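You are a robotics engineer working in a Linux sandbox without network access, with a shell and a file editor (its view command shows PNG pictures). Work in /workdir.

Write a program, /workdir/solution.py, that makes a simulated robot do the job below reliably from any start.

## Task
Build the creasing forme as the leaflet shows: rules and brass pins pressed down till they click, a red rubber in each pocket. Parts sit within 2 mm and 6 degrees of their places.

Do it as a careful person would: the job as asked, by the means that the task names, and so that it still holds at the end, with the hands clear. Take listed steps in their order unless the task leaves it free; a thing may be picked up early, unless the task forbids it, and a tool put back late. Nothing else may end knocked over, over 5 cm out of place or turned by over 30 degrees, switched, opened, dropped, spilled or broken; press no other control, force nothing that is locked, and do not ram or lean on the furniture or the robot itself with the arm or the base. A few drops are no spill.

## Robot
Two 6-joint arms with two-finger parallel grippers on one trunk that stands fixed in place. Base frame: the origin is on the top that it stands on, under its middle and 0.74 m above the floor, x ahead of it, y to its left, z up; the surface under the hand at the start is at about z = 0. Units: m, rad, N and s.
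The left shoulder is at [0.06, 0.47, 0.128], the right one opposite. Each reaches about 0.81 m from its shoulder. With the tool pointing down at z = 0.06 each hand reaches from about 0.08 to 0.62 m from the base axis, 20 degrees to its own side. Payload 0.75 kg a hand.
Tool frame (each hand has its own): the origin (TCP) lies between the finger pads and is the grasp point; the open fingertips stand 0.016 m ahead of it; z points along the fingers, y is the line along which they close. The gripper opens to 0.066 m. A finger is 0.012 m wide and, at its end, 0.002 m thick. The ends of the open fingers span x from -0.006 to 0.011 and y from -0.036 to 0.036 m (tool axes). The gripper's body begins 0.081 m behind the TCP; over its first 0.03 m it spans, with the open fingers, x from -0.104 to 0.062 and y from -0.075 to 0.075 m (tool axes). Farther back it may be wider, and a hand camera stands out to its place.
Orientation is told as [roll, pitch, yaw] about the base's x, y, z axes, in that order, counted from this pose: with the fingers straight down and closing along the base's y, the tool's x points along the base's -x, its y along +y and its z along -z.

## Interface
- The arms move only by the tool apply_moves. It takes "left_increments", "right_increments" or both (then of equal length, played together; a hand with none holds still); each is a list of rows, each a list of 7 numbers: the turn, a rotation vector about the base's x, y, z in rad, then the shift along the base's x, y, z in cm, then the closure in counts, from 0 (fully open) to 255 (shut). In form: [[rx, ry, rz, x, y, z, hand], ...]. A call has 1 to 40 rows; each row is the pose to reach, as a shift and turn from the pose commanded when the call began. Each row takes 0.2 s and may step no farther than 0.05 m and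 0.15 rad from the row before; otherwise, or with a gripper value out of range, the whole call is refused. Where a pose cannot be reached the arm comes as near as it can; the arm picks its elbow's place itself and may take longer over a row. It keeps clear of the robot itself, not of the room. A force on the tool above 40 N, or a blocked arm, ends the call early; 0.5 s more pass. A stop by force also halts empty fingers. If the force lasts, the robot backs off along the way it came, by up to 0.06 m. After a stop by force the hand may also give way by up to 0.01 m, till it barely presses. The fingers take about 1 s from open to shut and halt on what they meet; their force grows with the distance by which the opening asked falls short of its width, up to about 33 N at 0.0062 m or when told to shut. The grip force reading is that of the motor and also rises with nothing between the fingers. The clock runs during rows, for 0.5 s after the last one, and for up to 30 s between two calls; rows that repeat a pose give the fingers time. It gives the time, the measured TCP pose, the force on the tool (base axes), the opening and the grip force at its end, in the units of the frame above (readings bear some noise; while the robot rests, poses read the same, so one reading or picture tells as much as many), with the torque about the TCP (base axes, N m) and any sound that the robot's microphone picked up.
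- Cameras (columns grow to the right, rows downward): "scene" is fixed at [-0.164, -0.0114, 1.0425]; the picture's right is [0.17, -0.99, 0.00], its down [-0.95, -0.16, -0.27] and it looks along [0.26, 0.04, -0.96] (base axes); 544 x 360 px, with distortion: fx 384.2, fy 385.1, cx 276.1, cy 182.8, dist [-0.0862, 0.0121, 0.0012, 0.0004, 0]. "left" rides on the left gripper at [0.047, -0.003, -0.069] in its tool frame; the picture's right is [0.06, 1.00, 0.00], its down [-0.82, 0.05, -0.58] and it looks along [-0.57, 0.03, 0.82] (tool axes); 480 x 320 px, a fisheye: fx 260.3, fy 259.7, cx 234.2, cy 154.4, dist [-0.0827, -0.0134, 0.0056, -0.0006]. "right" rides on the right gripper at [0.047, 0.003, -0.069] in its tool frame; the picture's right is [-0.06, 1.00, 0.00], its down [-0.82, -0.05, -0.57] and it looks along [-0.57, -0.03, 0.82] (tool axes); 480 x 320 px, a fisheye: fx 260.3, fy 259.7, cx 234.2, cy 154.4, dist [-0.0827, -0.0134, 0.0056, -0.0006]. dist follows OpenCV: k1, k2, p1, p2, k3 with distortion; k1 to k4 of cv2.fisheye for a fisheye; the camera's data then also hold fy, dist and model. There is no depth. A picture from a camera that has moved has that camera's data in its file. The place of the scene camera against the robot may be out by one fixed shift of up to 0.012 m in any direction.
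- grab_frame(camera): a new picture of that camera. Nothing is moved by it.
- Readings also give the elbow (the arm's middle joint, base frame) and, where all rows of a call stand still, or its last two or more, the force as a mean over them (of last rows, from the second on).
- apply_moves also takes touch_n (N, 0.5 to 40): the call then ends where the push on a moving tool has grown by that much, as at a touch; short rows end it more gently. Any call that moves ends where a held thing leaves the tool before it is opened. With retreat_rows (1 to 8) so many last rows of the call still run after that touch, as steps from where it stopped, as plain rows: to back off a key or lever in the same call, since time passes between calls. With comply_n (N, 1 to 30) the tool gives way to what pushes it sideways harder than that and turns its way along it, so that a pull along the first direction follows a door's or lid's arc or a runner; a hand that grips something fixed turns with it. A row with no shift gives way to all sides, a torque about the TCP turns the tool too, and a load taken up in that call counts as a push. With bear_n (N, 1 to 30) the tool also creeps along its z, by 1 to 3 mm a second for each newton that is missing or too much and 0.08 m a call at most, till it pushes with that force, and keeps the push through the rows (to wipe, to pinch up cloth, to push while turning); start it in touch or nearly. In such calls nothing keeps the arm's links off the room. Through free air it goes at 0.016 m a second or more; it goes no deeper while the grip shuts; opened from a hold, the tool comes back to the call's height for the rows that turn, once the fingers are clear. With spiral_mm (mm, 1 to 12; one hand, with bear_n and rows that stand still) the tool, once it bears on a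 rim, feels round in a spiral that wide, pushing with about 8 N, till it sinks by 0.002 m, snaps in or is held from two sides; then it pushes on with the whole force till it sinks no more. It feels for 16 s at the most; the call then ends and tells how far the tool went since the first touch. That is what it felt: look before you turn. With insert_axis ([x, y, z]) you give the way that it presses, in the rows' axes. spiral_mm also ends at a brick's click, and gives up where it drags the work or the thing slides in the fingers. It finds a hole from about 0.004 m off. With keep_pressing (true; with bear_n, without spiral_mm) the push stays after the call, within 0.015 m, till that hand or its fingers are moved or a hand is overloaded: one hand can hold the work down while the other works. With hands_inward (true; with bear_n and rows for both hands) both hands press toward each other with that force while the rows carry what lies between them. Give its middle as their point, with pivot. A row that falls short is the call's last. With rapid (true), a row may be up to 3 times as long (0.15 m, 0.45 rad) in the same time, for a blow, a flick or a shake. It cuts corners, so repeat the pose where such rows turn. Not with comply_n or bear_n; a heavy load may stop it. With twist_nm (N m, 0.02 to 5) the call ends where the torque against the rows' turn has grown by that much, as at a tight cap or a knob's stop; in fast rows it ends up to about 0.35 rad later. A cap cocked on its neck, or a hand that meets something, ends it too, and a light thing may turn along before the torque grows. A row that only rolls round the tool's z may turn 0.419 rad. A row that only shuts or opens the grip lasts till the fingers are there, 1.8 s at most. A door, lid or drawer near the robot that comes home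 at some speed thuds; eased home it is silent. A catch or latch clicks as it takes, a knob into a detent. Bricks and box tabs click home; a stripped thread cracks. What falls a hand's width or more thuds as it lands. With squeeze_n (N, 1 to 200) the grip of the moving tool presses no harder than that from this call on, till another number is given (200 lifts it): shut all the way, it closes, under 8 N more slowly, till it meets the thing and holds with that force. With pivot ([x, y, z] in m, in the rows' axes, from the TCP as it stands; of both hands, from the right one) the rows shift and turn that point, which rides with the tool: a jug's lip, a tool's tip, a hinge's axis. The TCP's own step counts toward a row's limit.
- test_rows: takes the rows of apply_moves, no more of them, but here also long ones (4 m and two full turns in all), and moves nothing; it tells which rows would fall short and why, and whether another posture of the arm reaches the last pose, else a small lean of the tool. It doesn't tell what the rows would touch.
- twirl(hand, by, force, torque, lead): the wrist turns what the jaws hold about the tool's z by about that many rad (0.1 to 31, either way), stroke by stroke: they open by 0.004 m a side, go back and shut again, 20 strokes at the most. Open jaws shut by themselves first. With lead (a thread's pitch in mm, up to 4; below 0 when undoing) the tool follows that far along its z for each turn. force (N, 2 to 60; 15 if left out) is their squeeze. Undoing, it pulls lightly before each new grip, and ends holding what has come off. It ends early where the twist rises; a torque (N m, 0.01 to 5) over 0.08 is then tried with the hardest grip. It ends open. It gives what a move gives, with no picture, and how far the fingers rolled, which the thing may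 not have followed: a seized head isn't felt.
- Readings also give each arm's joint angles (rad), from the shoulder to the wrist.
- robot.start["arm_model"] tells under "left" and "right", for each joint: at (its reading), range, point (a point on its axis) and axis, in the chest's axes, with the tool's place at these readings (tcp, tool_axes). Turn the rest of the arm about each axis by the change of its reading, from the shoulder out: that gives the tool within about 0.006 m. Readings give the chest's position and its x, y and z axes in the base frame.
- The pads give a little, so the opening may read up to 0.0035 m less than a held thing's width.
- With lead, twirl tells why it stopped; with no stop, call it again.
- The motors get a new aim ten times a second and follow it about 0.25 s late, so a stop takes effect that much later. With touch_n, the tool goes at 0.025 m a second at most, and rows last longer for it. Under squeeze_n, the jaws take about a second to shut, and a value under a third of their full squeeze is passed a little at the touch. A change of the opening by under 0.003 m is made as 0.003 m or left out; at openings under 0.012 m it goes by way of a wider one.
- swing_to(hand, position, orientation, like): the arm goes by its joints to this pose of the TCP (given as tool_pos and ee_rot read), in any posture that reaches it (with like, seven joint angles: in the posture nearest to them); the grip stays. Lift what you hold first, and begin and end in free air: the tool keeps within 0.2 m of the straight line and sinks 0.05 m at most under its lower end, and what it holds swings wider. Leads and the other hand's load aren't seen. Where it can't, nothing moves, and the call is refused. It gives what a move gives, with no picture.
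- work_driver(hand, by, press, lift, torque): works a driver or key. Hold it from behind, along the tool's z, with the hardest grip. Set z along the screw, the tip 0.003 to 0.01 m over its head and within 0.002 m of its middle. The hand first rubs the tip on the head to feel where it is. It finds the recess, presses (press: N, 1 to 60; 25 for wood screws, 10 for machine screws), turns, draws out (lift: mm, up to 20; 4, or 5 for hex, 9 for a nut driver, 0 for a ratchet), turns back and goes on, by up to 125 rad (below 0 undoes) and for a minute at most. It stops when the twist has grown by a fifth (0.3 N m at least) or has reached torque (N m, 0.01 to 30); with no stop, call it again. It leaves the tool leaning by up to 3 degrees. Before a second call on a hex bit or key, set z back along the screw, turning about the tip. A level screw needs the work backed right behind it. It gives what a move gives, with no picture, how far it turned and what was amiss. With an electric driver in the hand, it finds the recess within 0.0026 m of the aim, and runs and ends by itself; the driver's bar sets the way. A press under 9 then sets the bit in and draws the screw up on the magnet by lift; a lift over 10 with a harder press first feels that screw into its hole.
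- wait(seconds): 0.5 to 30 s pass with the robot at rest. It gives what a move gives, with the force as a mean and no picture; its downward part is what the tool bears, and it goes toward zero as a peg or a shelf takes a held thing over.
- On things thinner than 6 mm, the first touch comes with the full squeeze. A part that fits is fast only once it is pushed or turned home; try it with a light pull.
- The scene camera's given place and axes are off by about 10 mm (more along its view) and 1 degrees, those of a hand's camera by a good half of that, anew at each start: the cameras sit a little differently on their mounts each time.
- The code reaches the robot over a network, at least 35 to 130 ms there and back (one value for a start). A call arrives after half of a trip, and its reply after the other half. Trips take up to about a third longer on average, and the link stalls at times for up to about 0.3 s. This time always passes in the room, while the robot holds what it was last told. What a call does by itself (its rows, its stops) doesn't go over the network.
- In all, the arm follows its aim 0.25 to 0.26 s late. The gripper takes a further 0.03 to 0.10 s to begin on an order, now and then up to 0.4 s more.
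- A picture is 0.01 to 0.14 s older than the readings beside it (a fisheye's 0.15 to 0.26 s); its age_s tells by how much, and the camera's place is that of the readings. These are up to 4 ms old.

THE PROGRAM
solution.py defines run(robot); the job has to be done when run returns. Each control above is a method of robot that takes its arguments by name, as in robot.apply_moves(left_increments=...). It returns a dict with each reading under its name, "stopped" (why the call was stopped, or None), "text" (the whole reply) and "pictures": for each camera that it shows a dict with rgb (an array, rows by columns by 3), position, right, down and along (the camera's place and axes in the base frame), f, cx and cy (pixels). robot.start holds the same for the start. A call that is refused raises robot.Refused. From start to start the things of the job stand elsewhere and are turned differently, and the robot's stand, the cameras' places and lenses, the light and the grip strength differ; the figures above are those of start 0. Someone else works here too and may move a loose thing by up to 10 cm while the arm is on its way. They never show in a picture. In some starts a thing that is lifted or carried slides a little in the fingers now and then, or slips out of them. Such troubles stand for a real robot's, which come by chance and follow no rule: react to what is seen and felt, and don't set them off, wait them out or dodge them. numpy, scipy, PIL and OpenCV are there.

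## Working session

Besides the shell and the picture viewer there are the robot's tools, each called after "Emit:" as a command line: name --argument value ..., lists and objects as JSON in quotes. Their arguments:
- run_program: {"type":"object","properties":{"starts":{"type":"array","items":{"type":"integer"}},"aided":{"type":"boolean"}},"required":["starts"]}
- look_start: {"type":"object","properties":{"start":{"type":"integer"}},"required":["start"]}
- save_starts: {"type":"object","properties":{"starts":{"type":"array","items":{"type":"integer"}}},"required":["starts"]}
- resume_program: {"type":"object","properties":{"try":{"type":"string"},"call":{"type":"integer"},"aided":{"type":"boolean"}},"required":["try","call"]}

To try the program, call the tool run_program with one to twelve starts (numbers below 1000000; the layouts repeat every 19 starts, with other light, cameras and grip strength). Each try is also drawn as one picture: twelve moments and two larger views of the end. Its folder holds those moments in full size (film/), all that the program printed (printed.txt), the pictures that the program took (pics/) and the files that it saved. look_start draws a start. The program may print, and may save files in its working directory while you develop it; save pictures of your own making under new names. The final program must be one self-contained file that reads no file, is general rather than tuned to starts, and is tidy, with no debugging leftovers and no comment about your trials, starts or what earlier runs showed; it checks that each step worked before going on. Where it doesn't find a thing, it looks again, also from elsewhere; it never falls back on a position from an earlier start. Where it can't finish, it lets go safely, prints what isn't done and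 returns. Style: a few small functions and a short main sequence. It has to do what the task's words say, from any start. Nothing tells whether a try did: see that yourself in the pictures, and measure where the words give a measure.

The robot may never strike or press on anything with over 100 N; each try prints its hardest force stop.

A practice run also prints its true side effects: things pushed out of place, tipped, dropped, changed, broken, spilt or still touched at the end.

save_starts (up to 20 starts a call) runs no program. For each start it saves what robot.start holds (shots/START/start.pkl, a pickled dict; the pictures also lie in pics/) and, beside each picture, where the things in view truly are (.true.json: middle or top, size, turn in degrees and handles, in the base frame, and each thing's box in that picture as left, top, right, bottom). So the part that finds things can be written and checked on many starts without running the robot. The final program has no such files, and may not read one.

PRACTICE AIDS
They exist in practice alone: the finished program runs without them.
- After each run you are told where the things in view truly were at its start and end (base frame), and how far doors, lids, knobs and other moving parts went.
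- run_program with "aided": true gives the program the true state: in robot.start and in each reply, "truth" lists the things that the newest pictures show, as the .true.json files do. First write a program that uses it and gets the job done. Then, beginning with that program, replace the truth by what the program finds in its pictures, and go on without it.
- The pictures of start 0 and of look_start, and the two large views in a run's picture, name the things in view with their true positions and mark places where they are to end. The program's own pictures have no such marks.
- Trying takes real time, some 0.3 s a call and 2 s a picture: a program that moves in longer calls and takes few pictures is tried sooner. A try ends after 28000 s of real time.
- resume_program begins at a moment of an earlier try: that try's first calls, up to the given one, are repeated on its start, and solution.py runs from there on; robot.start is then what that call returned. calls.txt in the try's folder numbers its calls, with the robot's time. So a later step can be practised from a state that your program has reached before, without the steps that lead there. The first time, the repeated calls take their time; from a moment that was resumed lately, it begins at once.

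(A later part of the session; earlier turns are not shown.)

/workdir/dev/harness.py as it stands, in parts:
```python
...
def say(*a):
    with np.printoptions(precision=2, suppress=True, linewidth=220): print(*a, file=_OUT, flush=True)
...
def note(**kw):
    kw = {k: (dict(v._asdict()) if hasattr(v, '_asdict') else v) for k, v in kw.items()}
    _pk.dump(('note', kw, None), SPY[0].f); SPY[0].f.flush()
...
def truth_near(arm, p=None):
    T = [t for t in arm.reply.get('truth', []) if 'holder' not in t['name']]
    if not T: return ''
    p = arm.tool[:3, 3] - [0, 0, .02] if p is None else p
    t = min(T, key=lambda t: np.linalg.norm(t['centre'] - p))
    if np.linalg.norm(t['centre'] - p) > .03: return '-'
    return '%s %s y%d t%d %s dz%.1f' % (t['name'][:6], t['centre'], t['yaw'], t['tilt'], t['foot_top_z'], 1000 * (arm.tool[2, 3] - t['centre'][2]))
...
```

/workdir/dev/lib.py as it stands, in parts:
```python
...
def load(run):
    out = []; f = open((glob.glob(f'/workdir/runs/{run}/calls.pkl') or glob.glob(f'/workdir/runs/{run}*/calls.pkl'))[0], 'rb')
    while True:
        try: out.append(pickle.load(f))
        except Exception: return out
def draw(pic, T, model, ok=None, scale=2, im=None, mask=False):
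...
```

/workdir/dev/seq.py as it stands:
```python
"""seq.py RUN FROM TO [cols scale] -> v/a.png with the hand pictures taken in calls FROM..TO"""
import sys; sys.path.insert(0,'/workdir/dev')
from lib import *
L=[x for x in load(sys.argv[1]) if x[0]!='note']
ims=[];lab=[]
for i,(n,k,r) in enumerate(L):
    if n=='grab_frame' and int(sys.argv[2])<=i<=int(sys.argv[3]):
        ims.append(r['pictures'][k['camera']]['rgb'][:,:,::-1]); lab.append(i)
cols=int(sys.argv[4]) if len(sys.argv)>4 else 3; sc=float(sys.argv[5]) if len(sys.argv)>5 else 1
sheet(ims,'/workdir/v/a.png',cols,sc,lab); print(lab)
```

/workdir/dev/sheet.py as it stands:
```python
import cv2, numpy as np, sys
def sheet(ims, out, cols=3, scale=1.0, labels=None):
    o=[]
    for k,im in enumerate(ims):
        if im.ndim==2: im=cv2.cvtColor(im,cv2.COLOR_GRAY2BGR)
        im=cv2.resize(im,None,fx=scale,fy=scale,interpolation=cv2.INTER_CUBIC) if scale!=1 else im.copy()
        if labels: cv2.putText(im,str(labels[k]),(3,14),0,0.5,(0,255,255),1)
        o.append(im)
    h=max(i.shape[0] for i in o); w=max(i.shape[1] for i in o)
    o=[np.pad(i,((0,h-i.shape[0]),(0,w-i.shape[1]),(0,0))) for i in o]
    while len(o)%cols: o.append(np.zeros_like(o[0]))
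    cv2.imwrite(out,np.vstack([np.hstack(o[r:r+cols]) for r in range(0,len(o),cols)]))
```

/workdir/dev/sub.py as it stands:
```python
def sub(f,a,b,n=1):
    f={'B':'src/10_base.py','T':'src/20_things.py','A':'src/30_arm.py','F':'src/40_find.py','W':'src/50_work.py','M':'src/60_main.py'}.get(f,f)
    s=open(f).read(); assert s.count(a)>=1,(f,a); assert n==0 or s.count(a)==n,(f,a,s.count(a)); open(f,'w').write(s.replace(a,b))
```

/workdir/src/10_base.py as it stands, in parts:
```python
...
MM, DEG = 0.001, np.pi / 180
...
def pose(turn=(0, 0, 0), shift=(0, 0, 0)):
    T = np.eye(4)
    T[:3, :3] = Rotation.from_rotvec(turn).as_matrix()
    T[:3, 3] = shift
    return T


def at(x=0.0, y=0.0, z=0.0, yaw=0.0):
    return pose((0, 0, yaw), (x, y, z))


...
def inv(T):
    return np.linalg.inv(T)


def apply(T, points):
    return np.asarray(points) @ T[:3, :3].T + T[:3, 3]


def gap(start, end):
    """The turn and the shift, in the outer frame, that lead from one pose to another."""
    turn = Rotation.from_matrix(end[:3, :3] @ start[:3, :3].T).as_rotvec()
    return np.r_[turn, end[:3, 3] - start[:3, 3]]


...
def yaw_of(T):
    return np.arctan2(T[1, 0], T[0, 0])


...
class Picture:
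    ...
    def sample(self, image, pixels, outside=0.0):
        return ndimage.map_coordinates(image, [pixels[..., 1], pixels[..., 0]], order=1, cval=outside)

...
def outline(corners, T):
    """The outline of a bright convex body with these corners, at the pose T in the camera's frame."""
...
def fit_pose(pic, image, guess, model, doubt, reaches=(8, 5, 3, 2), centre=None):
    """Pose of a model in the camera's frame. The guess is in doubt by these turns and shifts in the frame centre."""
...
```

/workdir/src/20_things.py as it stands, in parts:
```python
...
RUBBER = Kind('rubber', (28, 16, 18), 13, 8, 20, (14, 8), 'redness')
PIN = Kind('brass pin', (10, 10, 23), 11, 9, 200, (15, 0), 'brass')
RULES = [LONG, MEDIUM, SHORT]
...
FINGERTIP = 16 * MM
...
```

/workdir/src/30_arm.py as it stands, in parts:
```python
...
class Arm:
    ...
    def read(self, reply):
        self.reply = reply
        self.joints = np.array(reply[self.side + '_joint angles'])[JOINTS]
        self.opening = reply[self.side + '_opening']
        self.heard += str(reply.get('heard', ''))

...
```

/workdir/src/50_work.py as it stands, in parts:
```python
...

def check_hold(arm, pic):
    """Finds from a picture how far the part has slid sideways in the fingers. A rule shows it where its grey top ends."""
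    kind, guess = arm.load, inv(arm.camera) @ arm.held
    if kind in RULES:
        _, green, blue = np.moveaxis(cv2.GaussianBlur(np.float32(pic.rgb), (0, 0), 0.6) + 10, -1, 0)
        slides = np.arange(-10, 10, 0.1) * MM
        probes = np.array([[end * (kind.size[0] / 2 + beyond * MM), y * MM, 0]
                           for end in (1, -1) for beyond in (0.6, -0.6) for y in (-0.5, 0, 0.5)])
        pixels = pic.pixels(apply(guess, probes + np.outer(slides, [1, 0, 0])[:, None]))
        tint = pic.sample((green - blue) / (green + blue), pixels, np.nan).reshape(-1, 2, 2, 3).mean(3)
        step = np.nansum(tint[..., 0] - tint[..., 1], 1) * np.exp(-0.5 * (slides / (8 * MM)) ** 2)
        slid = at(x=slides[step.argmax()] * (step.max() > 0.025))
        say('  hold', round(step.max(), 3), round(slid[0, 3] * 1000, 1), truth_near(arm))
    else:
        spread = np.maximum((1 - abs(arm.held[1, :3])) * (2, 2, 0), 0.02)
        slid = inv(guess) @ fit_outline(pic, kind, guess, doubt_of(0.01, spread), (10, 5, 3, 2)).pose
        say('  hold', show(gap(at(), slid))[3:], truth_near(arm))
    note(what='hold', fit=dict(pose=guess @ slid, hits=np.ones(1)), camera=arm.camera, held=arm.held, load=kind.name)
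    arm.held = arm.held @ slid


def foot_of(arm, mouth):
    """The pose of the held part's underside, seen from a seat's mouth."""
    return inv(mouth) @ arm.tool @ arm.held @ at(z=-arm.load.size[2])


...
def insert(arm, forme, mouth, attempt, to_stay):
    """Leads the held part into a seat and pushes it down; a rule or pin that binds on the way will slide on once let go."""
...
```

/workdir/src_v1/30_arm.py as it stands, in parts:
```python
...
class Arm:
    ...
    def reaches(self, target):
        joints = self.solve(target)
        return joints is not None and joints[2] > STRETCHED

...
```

View /workdir/v/a.png

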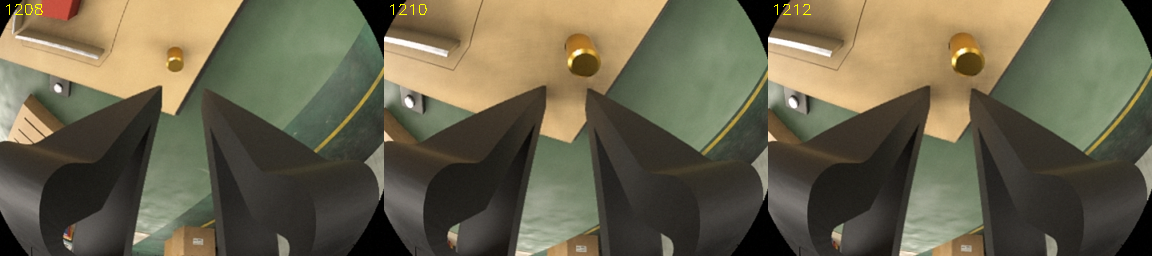

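```bash
cd /workdir; cat dev/lib.py | head -40; cat dev/holdv.py; cat > dev/devi.py <<'E'
import sys,glob; sys.path.insert(0,'/workdir/dev')
from lib import *
import numpy as np
for d in sorted(glob.glob(f'/workdir/runs/{sys.argv[1]}_*')):
    L=load(d.split('/')[-1]); side=None; S={'left':[],'right':[]}
    for n,k,r in L:
        if n=='grab_frame': side=k['camera']
        if n=='note' and k.get('what')=='sight' and k['board']=='forme':
            S[side].append((k['pic']@k['fit']['pose'],k['pic']@np.linalg.inv(k['camera']),k['fit']['share']))
    out=''
    for s,v in S.items():
        ref=v[3][0]; D=[]
        for T,tool,sh in v[4:]:
            D.append(gap(tool,ref@np.linalg.inv(T)@tool))
        D=np.array(D); a=np.degrees(np.linalg.norm(D[:,:3],axis=1)); b=np.linalg.norm(D[:,3:],axis=1)*1000
        out+=' %s n%d deg %.1f %.1f mm %.1f %.1f %.1f |'%(s[0],len(a),np.percentile(a,95),a.max(),np.median(b),np.percentile(b,95),b.max())
    print(d.split('_')[-1],out)
E
python3 dev/devi.py 032
```

```text
import glob, pickle, sys
for f in sorted(glob.glob('/workdir/src/*.py')): exec(compile(open(f).read(), f, 'exec'))
from sheet import sheet
np.set_printoptions(precision=2, suppress=True, linewidth=200)
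def show(v): return np.r_[np.degrees(v[:3]), np.array(v[3:]) * 1000]
def load(run):
    out = []; f = open((glob.glob(f'/workdir/runs/{run}/calls.pkl') or glob.glob(f'/workdir/runs/{run}*/calls.pkl'))[0], 'rb')
    while True:
        try: out.append(pickle.load(f))
        except Exception: return out
def draw(pic, T, model, ok=None, scale=2, im=None, mask=False):
    if im is None:
        im = pic.rgb[:, :, ::-1].copy()
        if mask: im[pic.free == 0] = im[pic.free == 0] // 2 + np.uint8([60, 0, 0])
        im = cv2.resize(im, None, fx=scale, fy=scale, interpolation=cv2.INTER_CUBIC)
    P = model[:, 0] if model.ndim == 3 else model
    for k, u in enumerate(pic.pixels(apply(T, P))):
        u = (u + .5) * scale - .5
        if abs(u).max() < 3000: cv2.circle(im, (int(u[0] * 16), int(u[1] * 16)), 14, (0, 255, 0) if ok is None or ok[k] else (0, 0, 255), -1, cv2.LINE_AA, 4)
    return im
"""holdv.py RUN KINDWORD k k k -> v/a.png: hold pictures, guess (red) and fit (green)"""
import sys; sys.path.insert(0,'/workdir/dev')
from lib import *
import pickle
K={k.name:k for k in RULES+[PIN,RUBBER]}
want=[int(a) for a in sys.argv[3:]]; ims=[]; lab=[]; c=-1
f=open(glob.glob(f'/workdir/runs/{sys.argv[1]}/calls.pkl')[0],'rb')
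while c<max(want):
    n,k,r=pickle.load(f)
    if n=='grab_frame': last=r['pictures'][k['camera']]
    if n=='note' and k['what']=='hold' and sys.argv[2] in k['load']:
        c+=1
        if c in want:
            pic=Picture(last); kind=K[k['load']]; H=inv(k['camera'])@k['held']; T=k['fit']['pose']
            top=kind.corners[kind.corners[:,2]==0]
            im=draw(pic,H,top,np.zeros(len(top),bool),4); im=draw(pic,T,top,None,4,im)
            u=pic.pixels(apply(T,np.array([[0,0,0]])))[0]*4; x0=int(u[0])-190; y0=max(0,int(u[1])-330)
            ims.append(im[y0:y0+800,x0:x0+380]); lab.append(c)
sheet(ims,'/workdir/v/a.png',len(ims),1,lab)
start14  l n266 deg 0.7 0.9 mm 2.1 4.3 5.1 | r n164 deg 0.9 1.1 mm 2.7 3.4 3.6 |
start16  l n125 deg 0.7 0.8 mm 3.9 5.2 5.3 | r n242 deg 1.1 1.2 mm 2.6 4.7 5.7 |
start2  l n136 deg 1.0 1.4 mm 4.0 5.0 5.2 | r n239 deg 0.8 1.1 mm 1.6 3.9 4.4 |
start210  l n209 deg 1.2 1.4 mm 3.6 4.6 5.2 | r n320 deg 0.6 0.9 mm 2.6 6.0 6.7 |
start212  l n277 deg 1.5 3.1 mm 3.5 30.8 40.3 | r n183 deg 1.2 1.4 mm 4.1 6.1 6.9 |
start214  l n318 deg 0.7 1.6 mm 3.2 4.5 5.2 | r n148 deg 1.2 1.2 mm 3.2 4.3 5.1 |
start217  l n149 deg 1.2 1.3 mm 3.5 5.1 5.9 | r n339 deg 1.1 1.5 mm 3.2 6.1 8.1 |
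start219  l n239 deg 1.0 1.3 mm 2.7 3.8 4.4 | r n267 deg 0.6 0.9 mm 1.4 3.7 4.1 |
start224  l n113 deg 0.7 1.2 mm 3.4 5.9 6.6 | r n247 deg 1.0 1.6 mm 2.2 6.4 7.3 |
start226  l n157 deg 1.0 1.5 mm 3.5 4.0 4.1 | r n213 deg 0.9 1.1 mm 2.7 4.8 6.1 |
```

```bash
cd /workdir; cat > dev/pinv.py <<'E'
"""pinv.py RUN FROM TO : crops of pictures taken with a load after tamp/at hold, between these calls"""
import sys; sys.path.insert(0,'/workdir/dev')
from lib import *
L=load(sys.argv[1]); i=-1; ims=[];lab=[]
for n,k,r in L:
    if n!='note': i+=1
    if n=='grab_frame': last=r['pictures'][k['camera']]
    if n=='note' and k['what']=='sight' and k['load'] and int(sys.argv[2])<=i<=int(sys.argv[3]):
        im=last['rgb'][85:195,190:280,::-1]; im=(255*(im/255.)**0.6).astype('uint8')
        ims.append(cv2.resize(im,None,fx=1.5,fy=1.5,interpolation=cv2.INTER_CUBIC)); lab.append(i)
sheet(ims,'/workdir/v/a.png',10,1,lab); print(lab)
E
python3 dev/pinv.py 032_start217 1135 1262
```

```text
[1148, 1150, 1152, 1154, 1157, 1160, 1162, 1164, 1166, 1168, 1170, 1172, 1174, 1176, 1178, 1182, 1184, 1186, 1189, 1197, 1199, 1201, 1203, 1205, 1207, 1209, 1211, 1213, 1216, 1218, 1220, 1223, 1226, 1228, 1230, 1232, 1234, 1236, 1238, 1241, 1243, 1245, 1248]
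```

View /workdir/v/a.png

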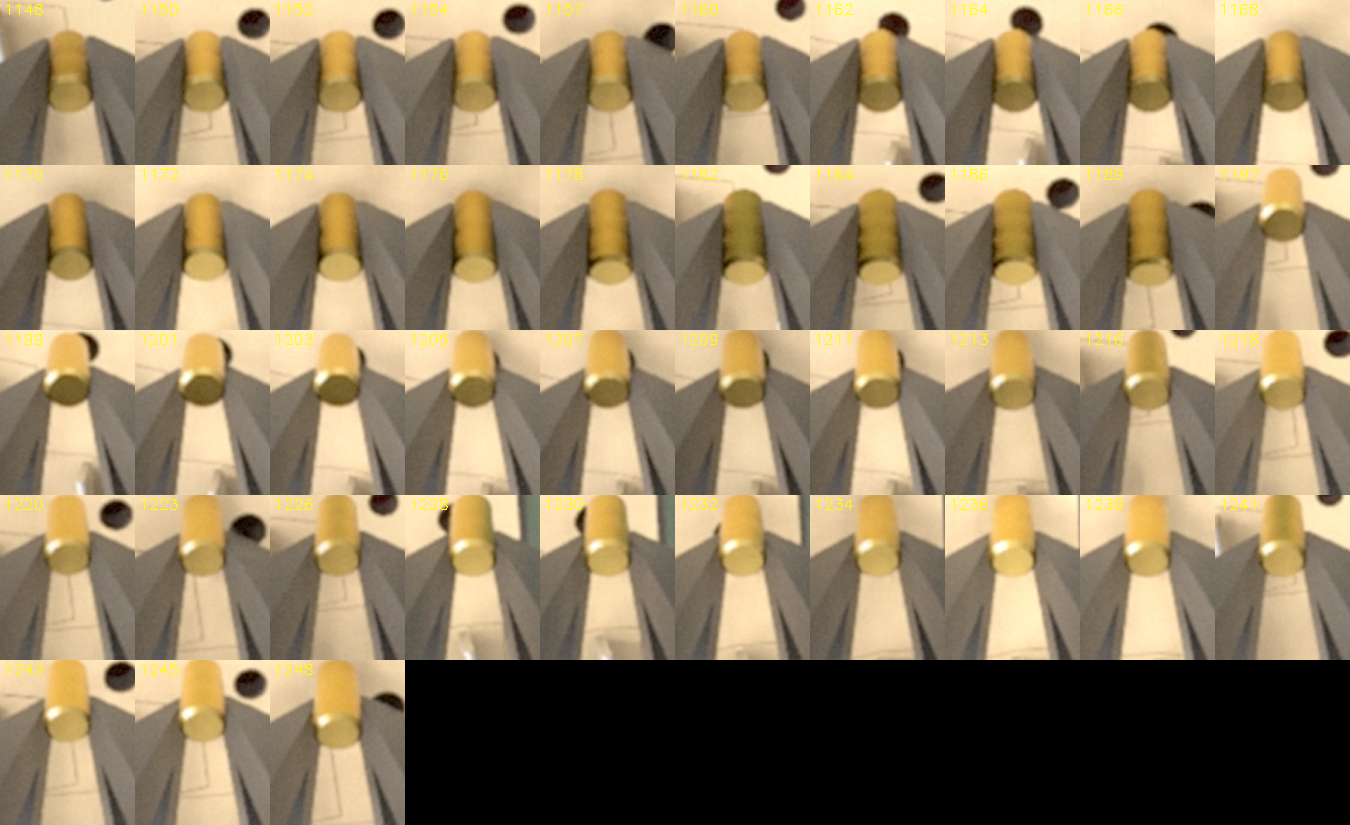

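```bash
cd /workdir; cp -r src src_v4; PYTHONPATH=dev python3 - <<'E'
from sub import sub
s=open('src/50_work.py').read()
a=s.index('def check_hold');b=s.index('def foot_of')
new='''def check_hold(arm, pic):
    """Finds how far the part has slid sideways in the fingers, and a pin swung, from where the picture's tint changes."""
    kind = arm.load
    _, green, blue = np.moveaxis(cv2.GaussianBlur(np.float32(pic.rgb), (0, 0), 0.6) + 10, -1, 0)
    tint = (green - blue) / (green + blue) * (1 if kind is PIN else -1)
    section = apply(arm.held, kind.corners[kind.corners[:, 2] == 0] if kind in RULES else kind.corners) * [1, 0, 1]
    slides, swings = np.array(list(product(np.arange(-10, 10, 0.2), np.arange(-40, 41, 1.5) if kind is PIN else [0]))).T
    pads, level = at(z=FINGERTIP - 4 * MM), np.cross([0, 1, 0], arm.held[:3, 2])
    shifts = [pads @ pose((0, swing * DEG, 0), level * slide * MM) @ inv(pads) for slide, swing in zip(slides, swings)]
    pixels = pic.pixels(np.array([apply(inv(arm.camera) @ shift, section) for shift in shifts]))
    ends = np.take_along_axis(pixels, pixels[..., 1:].argsort(1)[:, [0, -1]], 1)
    inside, beyond = (np.mean([pic.sample(tint, ends + [[u, v], [u, -v]], np.nan) for u in (-1, 0, 1)], 0) for v in (1.5, -1.5))
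    step = np.nansum(inside - beyond, 1) * np.exp(-0.5 * ((slides / 8) ** 2 + (swings / 40) ** 2))
    best = shifts[step.argmax()] if step.max() > 0.025 else at()
    say('  hold', round(step.max(), 3), round(slides[step.argmax()], 1), swings[step.argmax()], truth_near(arm))
    note(what='hold', fit=dict(pose=inv(arm.camera) @ best @ arm.held, hits=np.ones(1)), camera=arm.camera, held=arm.held, load=kind.name)
    arm.held = best @ arm.held


'''
open('src/50_work.py','w').write(s[:a]+new+s[b:])
E
cat > dev/holdt.py <<'E'
"""holdt.py RUN KINDWORD : new check_hold against the old result and the truth"""
import sys; sys.path.insert(0,'/workdir/dev')
import lib; from lib import *
K={k.name:k for k in RULES+[PIN,RUBBER]}
LOG=[]; lib.say=lambda *a: LOG.append(a); lib.note=lambda **k:0; lib.truth_near=lambda a:''
class A: pass
rows=[]
for d in sorted(glob.glob(f'/workdir/runs/{sys.argv[1]}*')):
    L=load(d.split('/')[-1]); i=-1
    end=[r for n,k,r in L if n=='grab_frame'][-1]['truth']
    longs=[t for t in end if t['name'].startswith('long c')]
    for n,k,r in L:
        if n!='note': i+=1
        if n=='grab_frame': last=r['pictures'][k['camera']]; truth=r.get('truth',[])
        if n=='note' and k['what']=='sight': S=k
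        if n=='note' and k['what']=='hold' and sys.argv[2] in k['load']:
            a=A(); a.load=K[k['load']]; a.held=k['held']; a.camera=k['camera']; check_hold(a,Picture(last))
            F=S['pic']@S['fit']['pose']; yaw=np.round(yaw_of(F)/(np.pi/2))*np.pi/2
            ys=[t['centre'][1] for t in longs]; cy=(min(ys)+max(ys))/2+20*MM*np.sin(yaw)
            tool=at(longs[0]['centre'][0],cy,0.0175,yaw)@inv(S['fit']['pose'])@inv(k['camera'])
            T=[t for t in truth if sys.argv[2] in t['name'] and 'holder' not in t['name']]
            if not T: continue
            t=min(T,key=lambda t:np.linalg.norm(t['centre']-tool[:3,3]))
            if np.linalg.norm(t['centre']-tool[:3,3])>.04: continue
            e=[]
            for H in (k['camera']@k['fit']['pose'],a.held):
                W=tool@H; c=apply(W,[0,0,-a.load.size[2]/2]); lev=np.cross(tool[:3,1],[0,0,1])
                e+=[(c-t['centre'])@lev/MM,np.degrees(np.arccos(W[2,2]))]
            rows.append([int(d.split('start')[1]),i,*e,t['tilt'],*LOG[-1][1:4]])
R=np.array(rows); print(len(R),'x err old rms %.2f max %.1f, new mean %.2f rms %.2f max %.1f'%(R[:,2].std(),abs(R[:,2]).max(),R[:,4].mean(),R[:,4].std(),abs(R[:,4]).max()))
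print('start call | old x, tilt | new x, tilt | true tilt | step slide swing')
for r in R:
    if len(sys.argv)>3 or abs(r[4])>1.5 or (sys.argv[2]=='pin' and abs(r[5]-r[6])>4): print(' '.join('%6.1f'%x if j!=7 else '%.2f'%x for j,x in enumerate(r)))
E
python3 dev/holdt.py 032 pin all
```

```text
13 x err old rms 0.58 max 1.2, new mean -0.22 rms 0.56 max 1.3
start call | old x, tilt | new x, tilt | true tilt | step slide swing
  14.0 1211.0   -0.3    0.2   -0.2    4.0    1.0 0.47    0.2   -4.0
  16.0 1095.0    0.1    0.7   -0.3    6.1    1.0 0.48   -0.0   -5.5
 210.0 1580.0    0.8    0.1    0.5    2.6    0.0 0.58    0.8   -2.5
 212.0 1011.0   -0.8    0.2   -0.7    1.0    2.0 0.47    0.6   -1.0
 212.0 1038.0   -0.4    0.3   -0.9    1.1    3.0 0.47   -0.4   -1.0
 212.0 1084.0   -0.3    0.3   -0.0    2.4    1.0 0.46   -0.6   -2.5
 212.0 1304.0    0.3    0.6    0.6    3.1    0.0 0.45    0.4   -2.5
 212.0 1366.0   -0.9    0.2   -0.7    1.2    1.0 0.46    0.8   -1.0
 212.0 1435.0   -0.3    0.6   -0.4    3.1    1.0 0.47    0.4   -2.5
 217.0 1113.0    0.4    0.5    0.3    4.5    2.0 0.39    0.2   -4.0
 217.0 1363.0    0.5    0.7   -0.1    9.1    5.0 0.37    1.2   -8.5
 217.0 1429.0    0.5    0.5    0.3    4.4    1.0 0.39   -0.2   -4.0
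 217.0 1478.0   -1.2    0.4   -1.3    8.9    2.0 0.35    2.0   -8.5
```

```bash
cd /workdir; cat > dev/holdp.py <<'E'
"""holdp.py RUN KINDWORD [start:call ...] : new check_hold at all hold pictures; draws the given calls"""
import sys; sys.path.insert(0,'/workdir/dev')
import lib; from lib import *
K={k.name:k for k in RULES+[PIN,RUBBER]}
LOG=[]; lib.say=lambda *a: LOG.append(a); lib.note=lambda **k:0; lib.truth_near=lambda a:''
class A: pass
ims=[];lab=[]
for d in sorted(glob.glob(f'/workdir/runs/{sys.argv[1]}*')):
    st=d.split('start')[1]
    if sys.argv[3:] and not any(w.startswith(st+':') for w in sys.argv[3:]): continue
    L=load(d.split('/')[-1]); i=-1; out=[]
    for n,k,r in L:
        if n!='note': i+=1
        if n=='grab_frame': last=r['pictures'][k['camera']]
        w=f'{st}:{i}' in sys.argv[3:]
        if n=='note' and (k['what']=='hold' and not sys.argv[3:] or w and k['what']=='sight') and sys.argv[2] in k['load']:
            a=A(); a.load=K[k['load']]; a.held=k['held']; a.camera=k['camera']; pic=Picture(last); check_hold(a,pic)
            out.append('%d:%.1f/%.0f'%(i,*LOG[-1][2:4]))
            if w:
                C=a.load.corners; im=draw(pic,inv(a.camera)@k['held'],C,np.zeros(len(C),bool),4); im=draw(pic,inv(a.camera)@a.held,C,None,4,im)
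                ims.append(im[280:760,820:1040]); lab.append(i)
    print(st,*out)
if ims: sheet(ims,'/workdir/v/a.png',len(ims),1,lab)
E
python3 dev/holdp.py 032 pin; python3 dev/holdp.py 032 pin 217:1160 217:1182 217:1197 217:1241 217:1478 16:1095
```

```text
14 1211:0.2/-4 1283:0.8/-2 1330:0.2/-2
16 1000:0.4/-2 1044:1.8/-2 1095:-0.0/-6 1164:-0.4/-4
2 971:1.0/-1 998:-0.2/-4 1065:1.4/5 1131:-1.8/-4 1180:0.6/-2
210 1339:0.2/-6 1370:-0.4/-6 1401:-1.2/-7 1472:-0.2/-4 1510:-0.0/4 1580:0.8/-2
212 1011:0.6/-1 1038:-0.4/-1 1084:-0.6/-2 1147:-0.0/-2 1181:-0.4/4 1304:0.4/-2 1366:0.8/-1 1435:0.4/-2
214 1238:-3.4/17 1288:0.2/-6 1315:1.2/6 1367:-0.0/-8 1432:1.2/-2
217 1113:0.2/-4 1160:2.0/0 1197:-6.0/-4 1226:-5.8/4 1316:0.8/-4 1363:1.2/-8 1429:-0.2/-4 1478:2.0/-8
219 1324:-0.0/-7 1347:0.2/-12 1413:0.2/-1 1476:-0.0/-2
224 934:-0.0/-2 998:0.2/-2 1064:0.8/2 1136:0.6/-4
226 1588:-0.4/-4 1648:-0.4/-1 1710:0.8/-6
16 1095:-0.0/-6
217 1160:2.0/0 1182:2.8/18 1197:-6.0/-4 1241:-6.6/6 1478:2.0/-8
```

View /workdir/v/a.png

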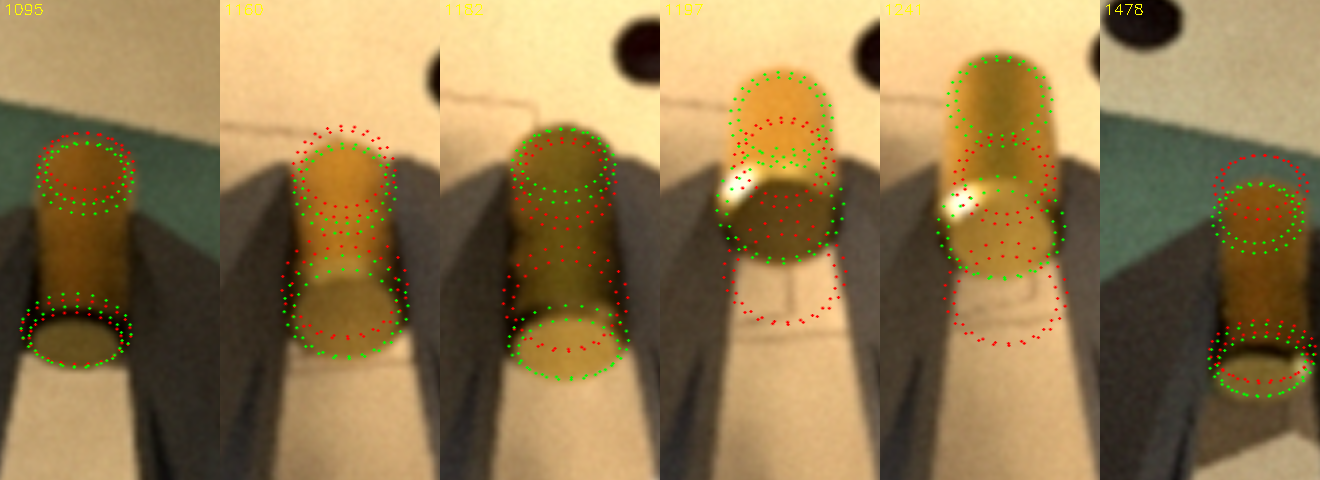

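```bash
cd /workdir; PYTHONPATH=dev python3 - <<'E'
from sub import sub
sub('W',"for v in (1.5, -1.5))","for v in (2.3, -0.7))")
E
python3 dev/holdp.py 032 pin | cut -c1-120; python3 dev/holdt.py 032 rubber | head -12;  python3 dev/holdt.py 032 rule | head -30
```

```text
14 1211:0.4/-1 1283:1.0/0 1330:0.6/0
16 1000:0.6/-1 1044:2.0/0 1095:0.8/-1 1164:-0.2/-2
2 971:1.2/2 998:-0.0/-1 1065:2.2/10 1131:-1.6/-1 1180:1.0/0
210 1339:0.6/-2 1370:-0.0/-2 1401:-0.6/-2 1472:0.4/0 1510:-0.0/5 1580:1.2/-1
212 1011:1.0/0 1038:-0.2/0 1084:-0.4/0 1147:0.2/-1 1181:-0.2/5 1304:0.8/0 1366:1.0/0 1435:0.6/-1
214 1238:-3.6/14 1288:1.0/-1 1315:1.2/8 1367:0.4/-6 1432:2.2/4
217 1113:0.8/0 1160:2.0/2 1197:-5.6/-1 1226:-5.4/6 1316:1.0/-1 1363:1.6/-6 1429:0.2/-1 1478:2.8/-4
219 1324:0.6/-2 1347:0.8/-7 1413:-0.2/-1 1476:0.4/0
224 934:0.4/0 998:0.8/2 1064:0.8/4 1136:0.8/-1
226 1588:-0.0/-1 1648:0.4/5 1710:1.0/-12
49 x err old rms 0.43 max 1.3, new mean -0.25 rms 0.85 max 1.9
start call | old x, tilt | new x, tilt | true tilt | step slide swing
  14.0  990.0   -0.7    0.4   -1.6    0.4    0.0 0.07   -1.4    0.0
   2.0  877.0   -0.2    0.3   -1.6    0.3    0.0 0.07   -1.4    0.0
 214.0 1013.0    0.4    1.0    1.9    1.0    1.0 0.07   -1.2    0.0
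 214.0 1044.0    0.4    0.5    1.7    0.5    1.0 0.08    1.4    0.0
 217.0  981.0    0.0    0.1   -1.6    0.1    0.0 0.07   -2.0    0.0
 224.0  775.0    0.1    0.1   -1.6    0.1    0.0 0.09   -1.6    0.0
 226.0 1000.0   -0.1    0.4   -1.5    0.4    0.0 0.09   -2.0    0.0
179 x err old rms 0.53 max 4.4, new mean 0.10 rms 0.50 max 2.1
start call | old x, tilt | new x, tilt | true tilt | step slide swing
 214.0  427.0    0.6    0.4    2.1    0.4    0.0 0.16    2.8    0.0
 214.0  450.0    1.0    1.5    1.5    1.5    2.0 0.18    0.4    0.0
 219.0  582.0    4.4    0.2    1.6    0.2    7.0 0.09    2.4    0.0
```

```bash
cd /workdir; PYTHONPATH=dev python3 - <<'E'
from sub import sub
sub('W','''    _, green, blue = np.moveaxis(cv2.GaussianBlur(np.float32(pic.rgb), (0, 0), 0.6) + 10, -1, 0)
    tint = (green - blue) / (green + blue) * (1 if kind is PIN else -1)
''','''    more, less = np.moveaxis(cv2.GaussianBlur(np.float32(pic.rgb), (0, 0), 0.6) + 10, -1, 0)[kind.tint]
    tint = (more - less) / (more + less)
''')
sub('T','''"""A kind of part. Its own frame has the origin in the middle of its top and x along its length."""''','''"""A kind of part. Its own frame has the origin in the middle of its top and x along its length.
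    Its tint is the colour that it has more of than the wood has, and the one that it has less of."""''')
sub('T',"tilt, channel):","tilt, tint):")
sub('T',"self.tilt, self.channel = name, squeeze, np.array(tilt) * DEG, channel","self.tilt, self.tint = name, squeeze, np.array(tilt) * DEG, ['rgb'.index(c) for c in tint]")
sub('T',"'warmth')","'bg')",0); sub('T',"'redness')","'rg')"); sub('T',"'brass')","'gb')")
sub('T','''        return fit_outline(pic, RUBBER, guess, doubt * [0.2, 0.2, 4, 1, 1, 0.3], reaches)


def fit_outline(pic, kind, guess, doubt, reaches):
    for reach in (reaches, reaches[-2:]):
        fit = fit_pose(pic, getattr(pic, kind.channel), guess, outline(kind.corners, guess), doubt, reach, guess)
        guess = fit.pose
    return fit
''','''        for reach in (reaches, reaches[-2:]):
            fit = fit_pose(pic, pic.redness, guess, outline(RUBBER.corners, guess), doubt * [0.2, 0.2, 4, 1, 1, 0.3], reach, guess)
            guess = fit.pose
        return fit
''')
sub('B',"self.warmth, self.redness, self.brass = (linear @ np.float32(mix) for mix in ([1, 0, -1], [1, -1.6, 0], [1, 0, -3.5]))","self.warmth, self.redness = linear @ np.float32([1, 0, -1]), linear @ np.float32([1, -1.6, 0])")
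E
python3 dev/holdt.py 032 rubber | head -12; python3 dev/holdp.py 032 rubber 14:990 214:1013 214:1044 217:981 226:1000 >/dev/null
```

```text
49 x err old rms 0.43 max 1.3, new mean 0.15 rms 0.53 max 1.1
start call | old x, tilt | new x, tilt | true tilt | step slide swing
```

```bash
cd /workdir; python3 dev/seq.py 032_start226 817 821 2 1.2; grep -h -A3 '^draw out' runs/03[012]*/out.txt | grep -v -e '^  *not' -e '^--' -e '^TROU' -e '^check' | cut -c1-120 | awk '!s[substr($0,1,16)]++' | head -24
```

```text
[817, 819, 820]
draw out [178.87 469.67  18.07] [236.45 517.72  18.07] [0.62, 0.93, 0.21, 0.99, 0.12, 0.93, 0.32]
      sight rubber 88 0.92 [ 0.3  -0.02 -0.47  0.58 -3.17  4.75]
  radius 0.1358352089763492
  opening 0.0151 ejecti [0.183, 0.473, 0.009] y88 t0 [0.0, 0.018] dz8.8
draw out [  72.55 -355.85   16.93] [  80.88 -281.31   16.93] [1.0, 0.98, 0.71, 0.71, 0.34, 0.45, 0.19]
  radius 0.12743819204709253
  opening 0.03 ejecti [0.068, -0.353, 0.009] y-112 t0 [0.0, 0.018] dz15.1
draw out [179.55 470.01  17.63] [237.   518.23  17.63] [0.64, 0.95, 0.25, 0.99, 0.09, 0.93, 0.26]
  radius 0.13695163462396845
draw out [174.75 472.78  17.29] [245.85 448.9   17.29] [0.96, 0.6, 0.99, 0.23, 0.95, 0.17, 0.75]
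  radius 0.13512942138008416
  opening 0.0152 ejecti [0.183, 0.47, 0.009] y89 t0 [0.0, 0.018] dz7.6
draw out [ 125.83 -346.88   15.85] [ 161.17 -280.73   15.85] [0.89, 0.8, 0.61, 0.5, 0.46, 0.49, 0.5]
rubber 88 0.92 [   0.39    0.04   -5.4    38.13 -318.62   15.68]
rubber [('right', 3.7, 20, array([30.,  0.]))] False 846.9
draw out [ 126.04 -346.37   16.73] [ 161.36 -280.2    16.73] [0.89, 0.8, 0.61, 0.54, 0.47, 0.54, 0.54]
rubber 96 1.0 [   0.36    0.04   -3.43   -2.36 -222.87   16.16]
draw out [ 125.95 -347.29   17.74] [ 161.44 -281.22   17.74] [0.89, 0.86, 0.61, 0.55, 0.45, 0.5, 0.51]
rubber 68 1.0 [   0.01   -0.    141.76  125.7  -346.95   16.92]
draw out [ 125.7  -346.95   16.92] [ 161.   -280.78   16.92] [0.89, 0.8, 0.67, 0.43, 0.43, 0.25, 0.31]
draw out [ 125.67 -347.05   16.87] [ 160.98 -280.88   16.87] [0.89, 0.79, 0.63, 0.52, 0.48, 0.51, 0.55]
draw out [ 126.33 -346.91   17.74] [ 161.88 -280.88   17.74] [0.88, 0.82, 0.65, 0.46, 0.4, 0.27, 0.3]
draw out [ 126.   -346.34   16.33] [ 161.29 -280.16   16.33] [0.89, 0.82, 0.59, 0.55, 0.47, 0.53, 0.54]
draw out [ 125.45 -347.74   15.88] [ 160.83 -281.6    15.88] [0.88, 0.81, 0.63, 0.45, 0.39, 0.26, 0.29]
```

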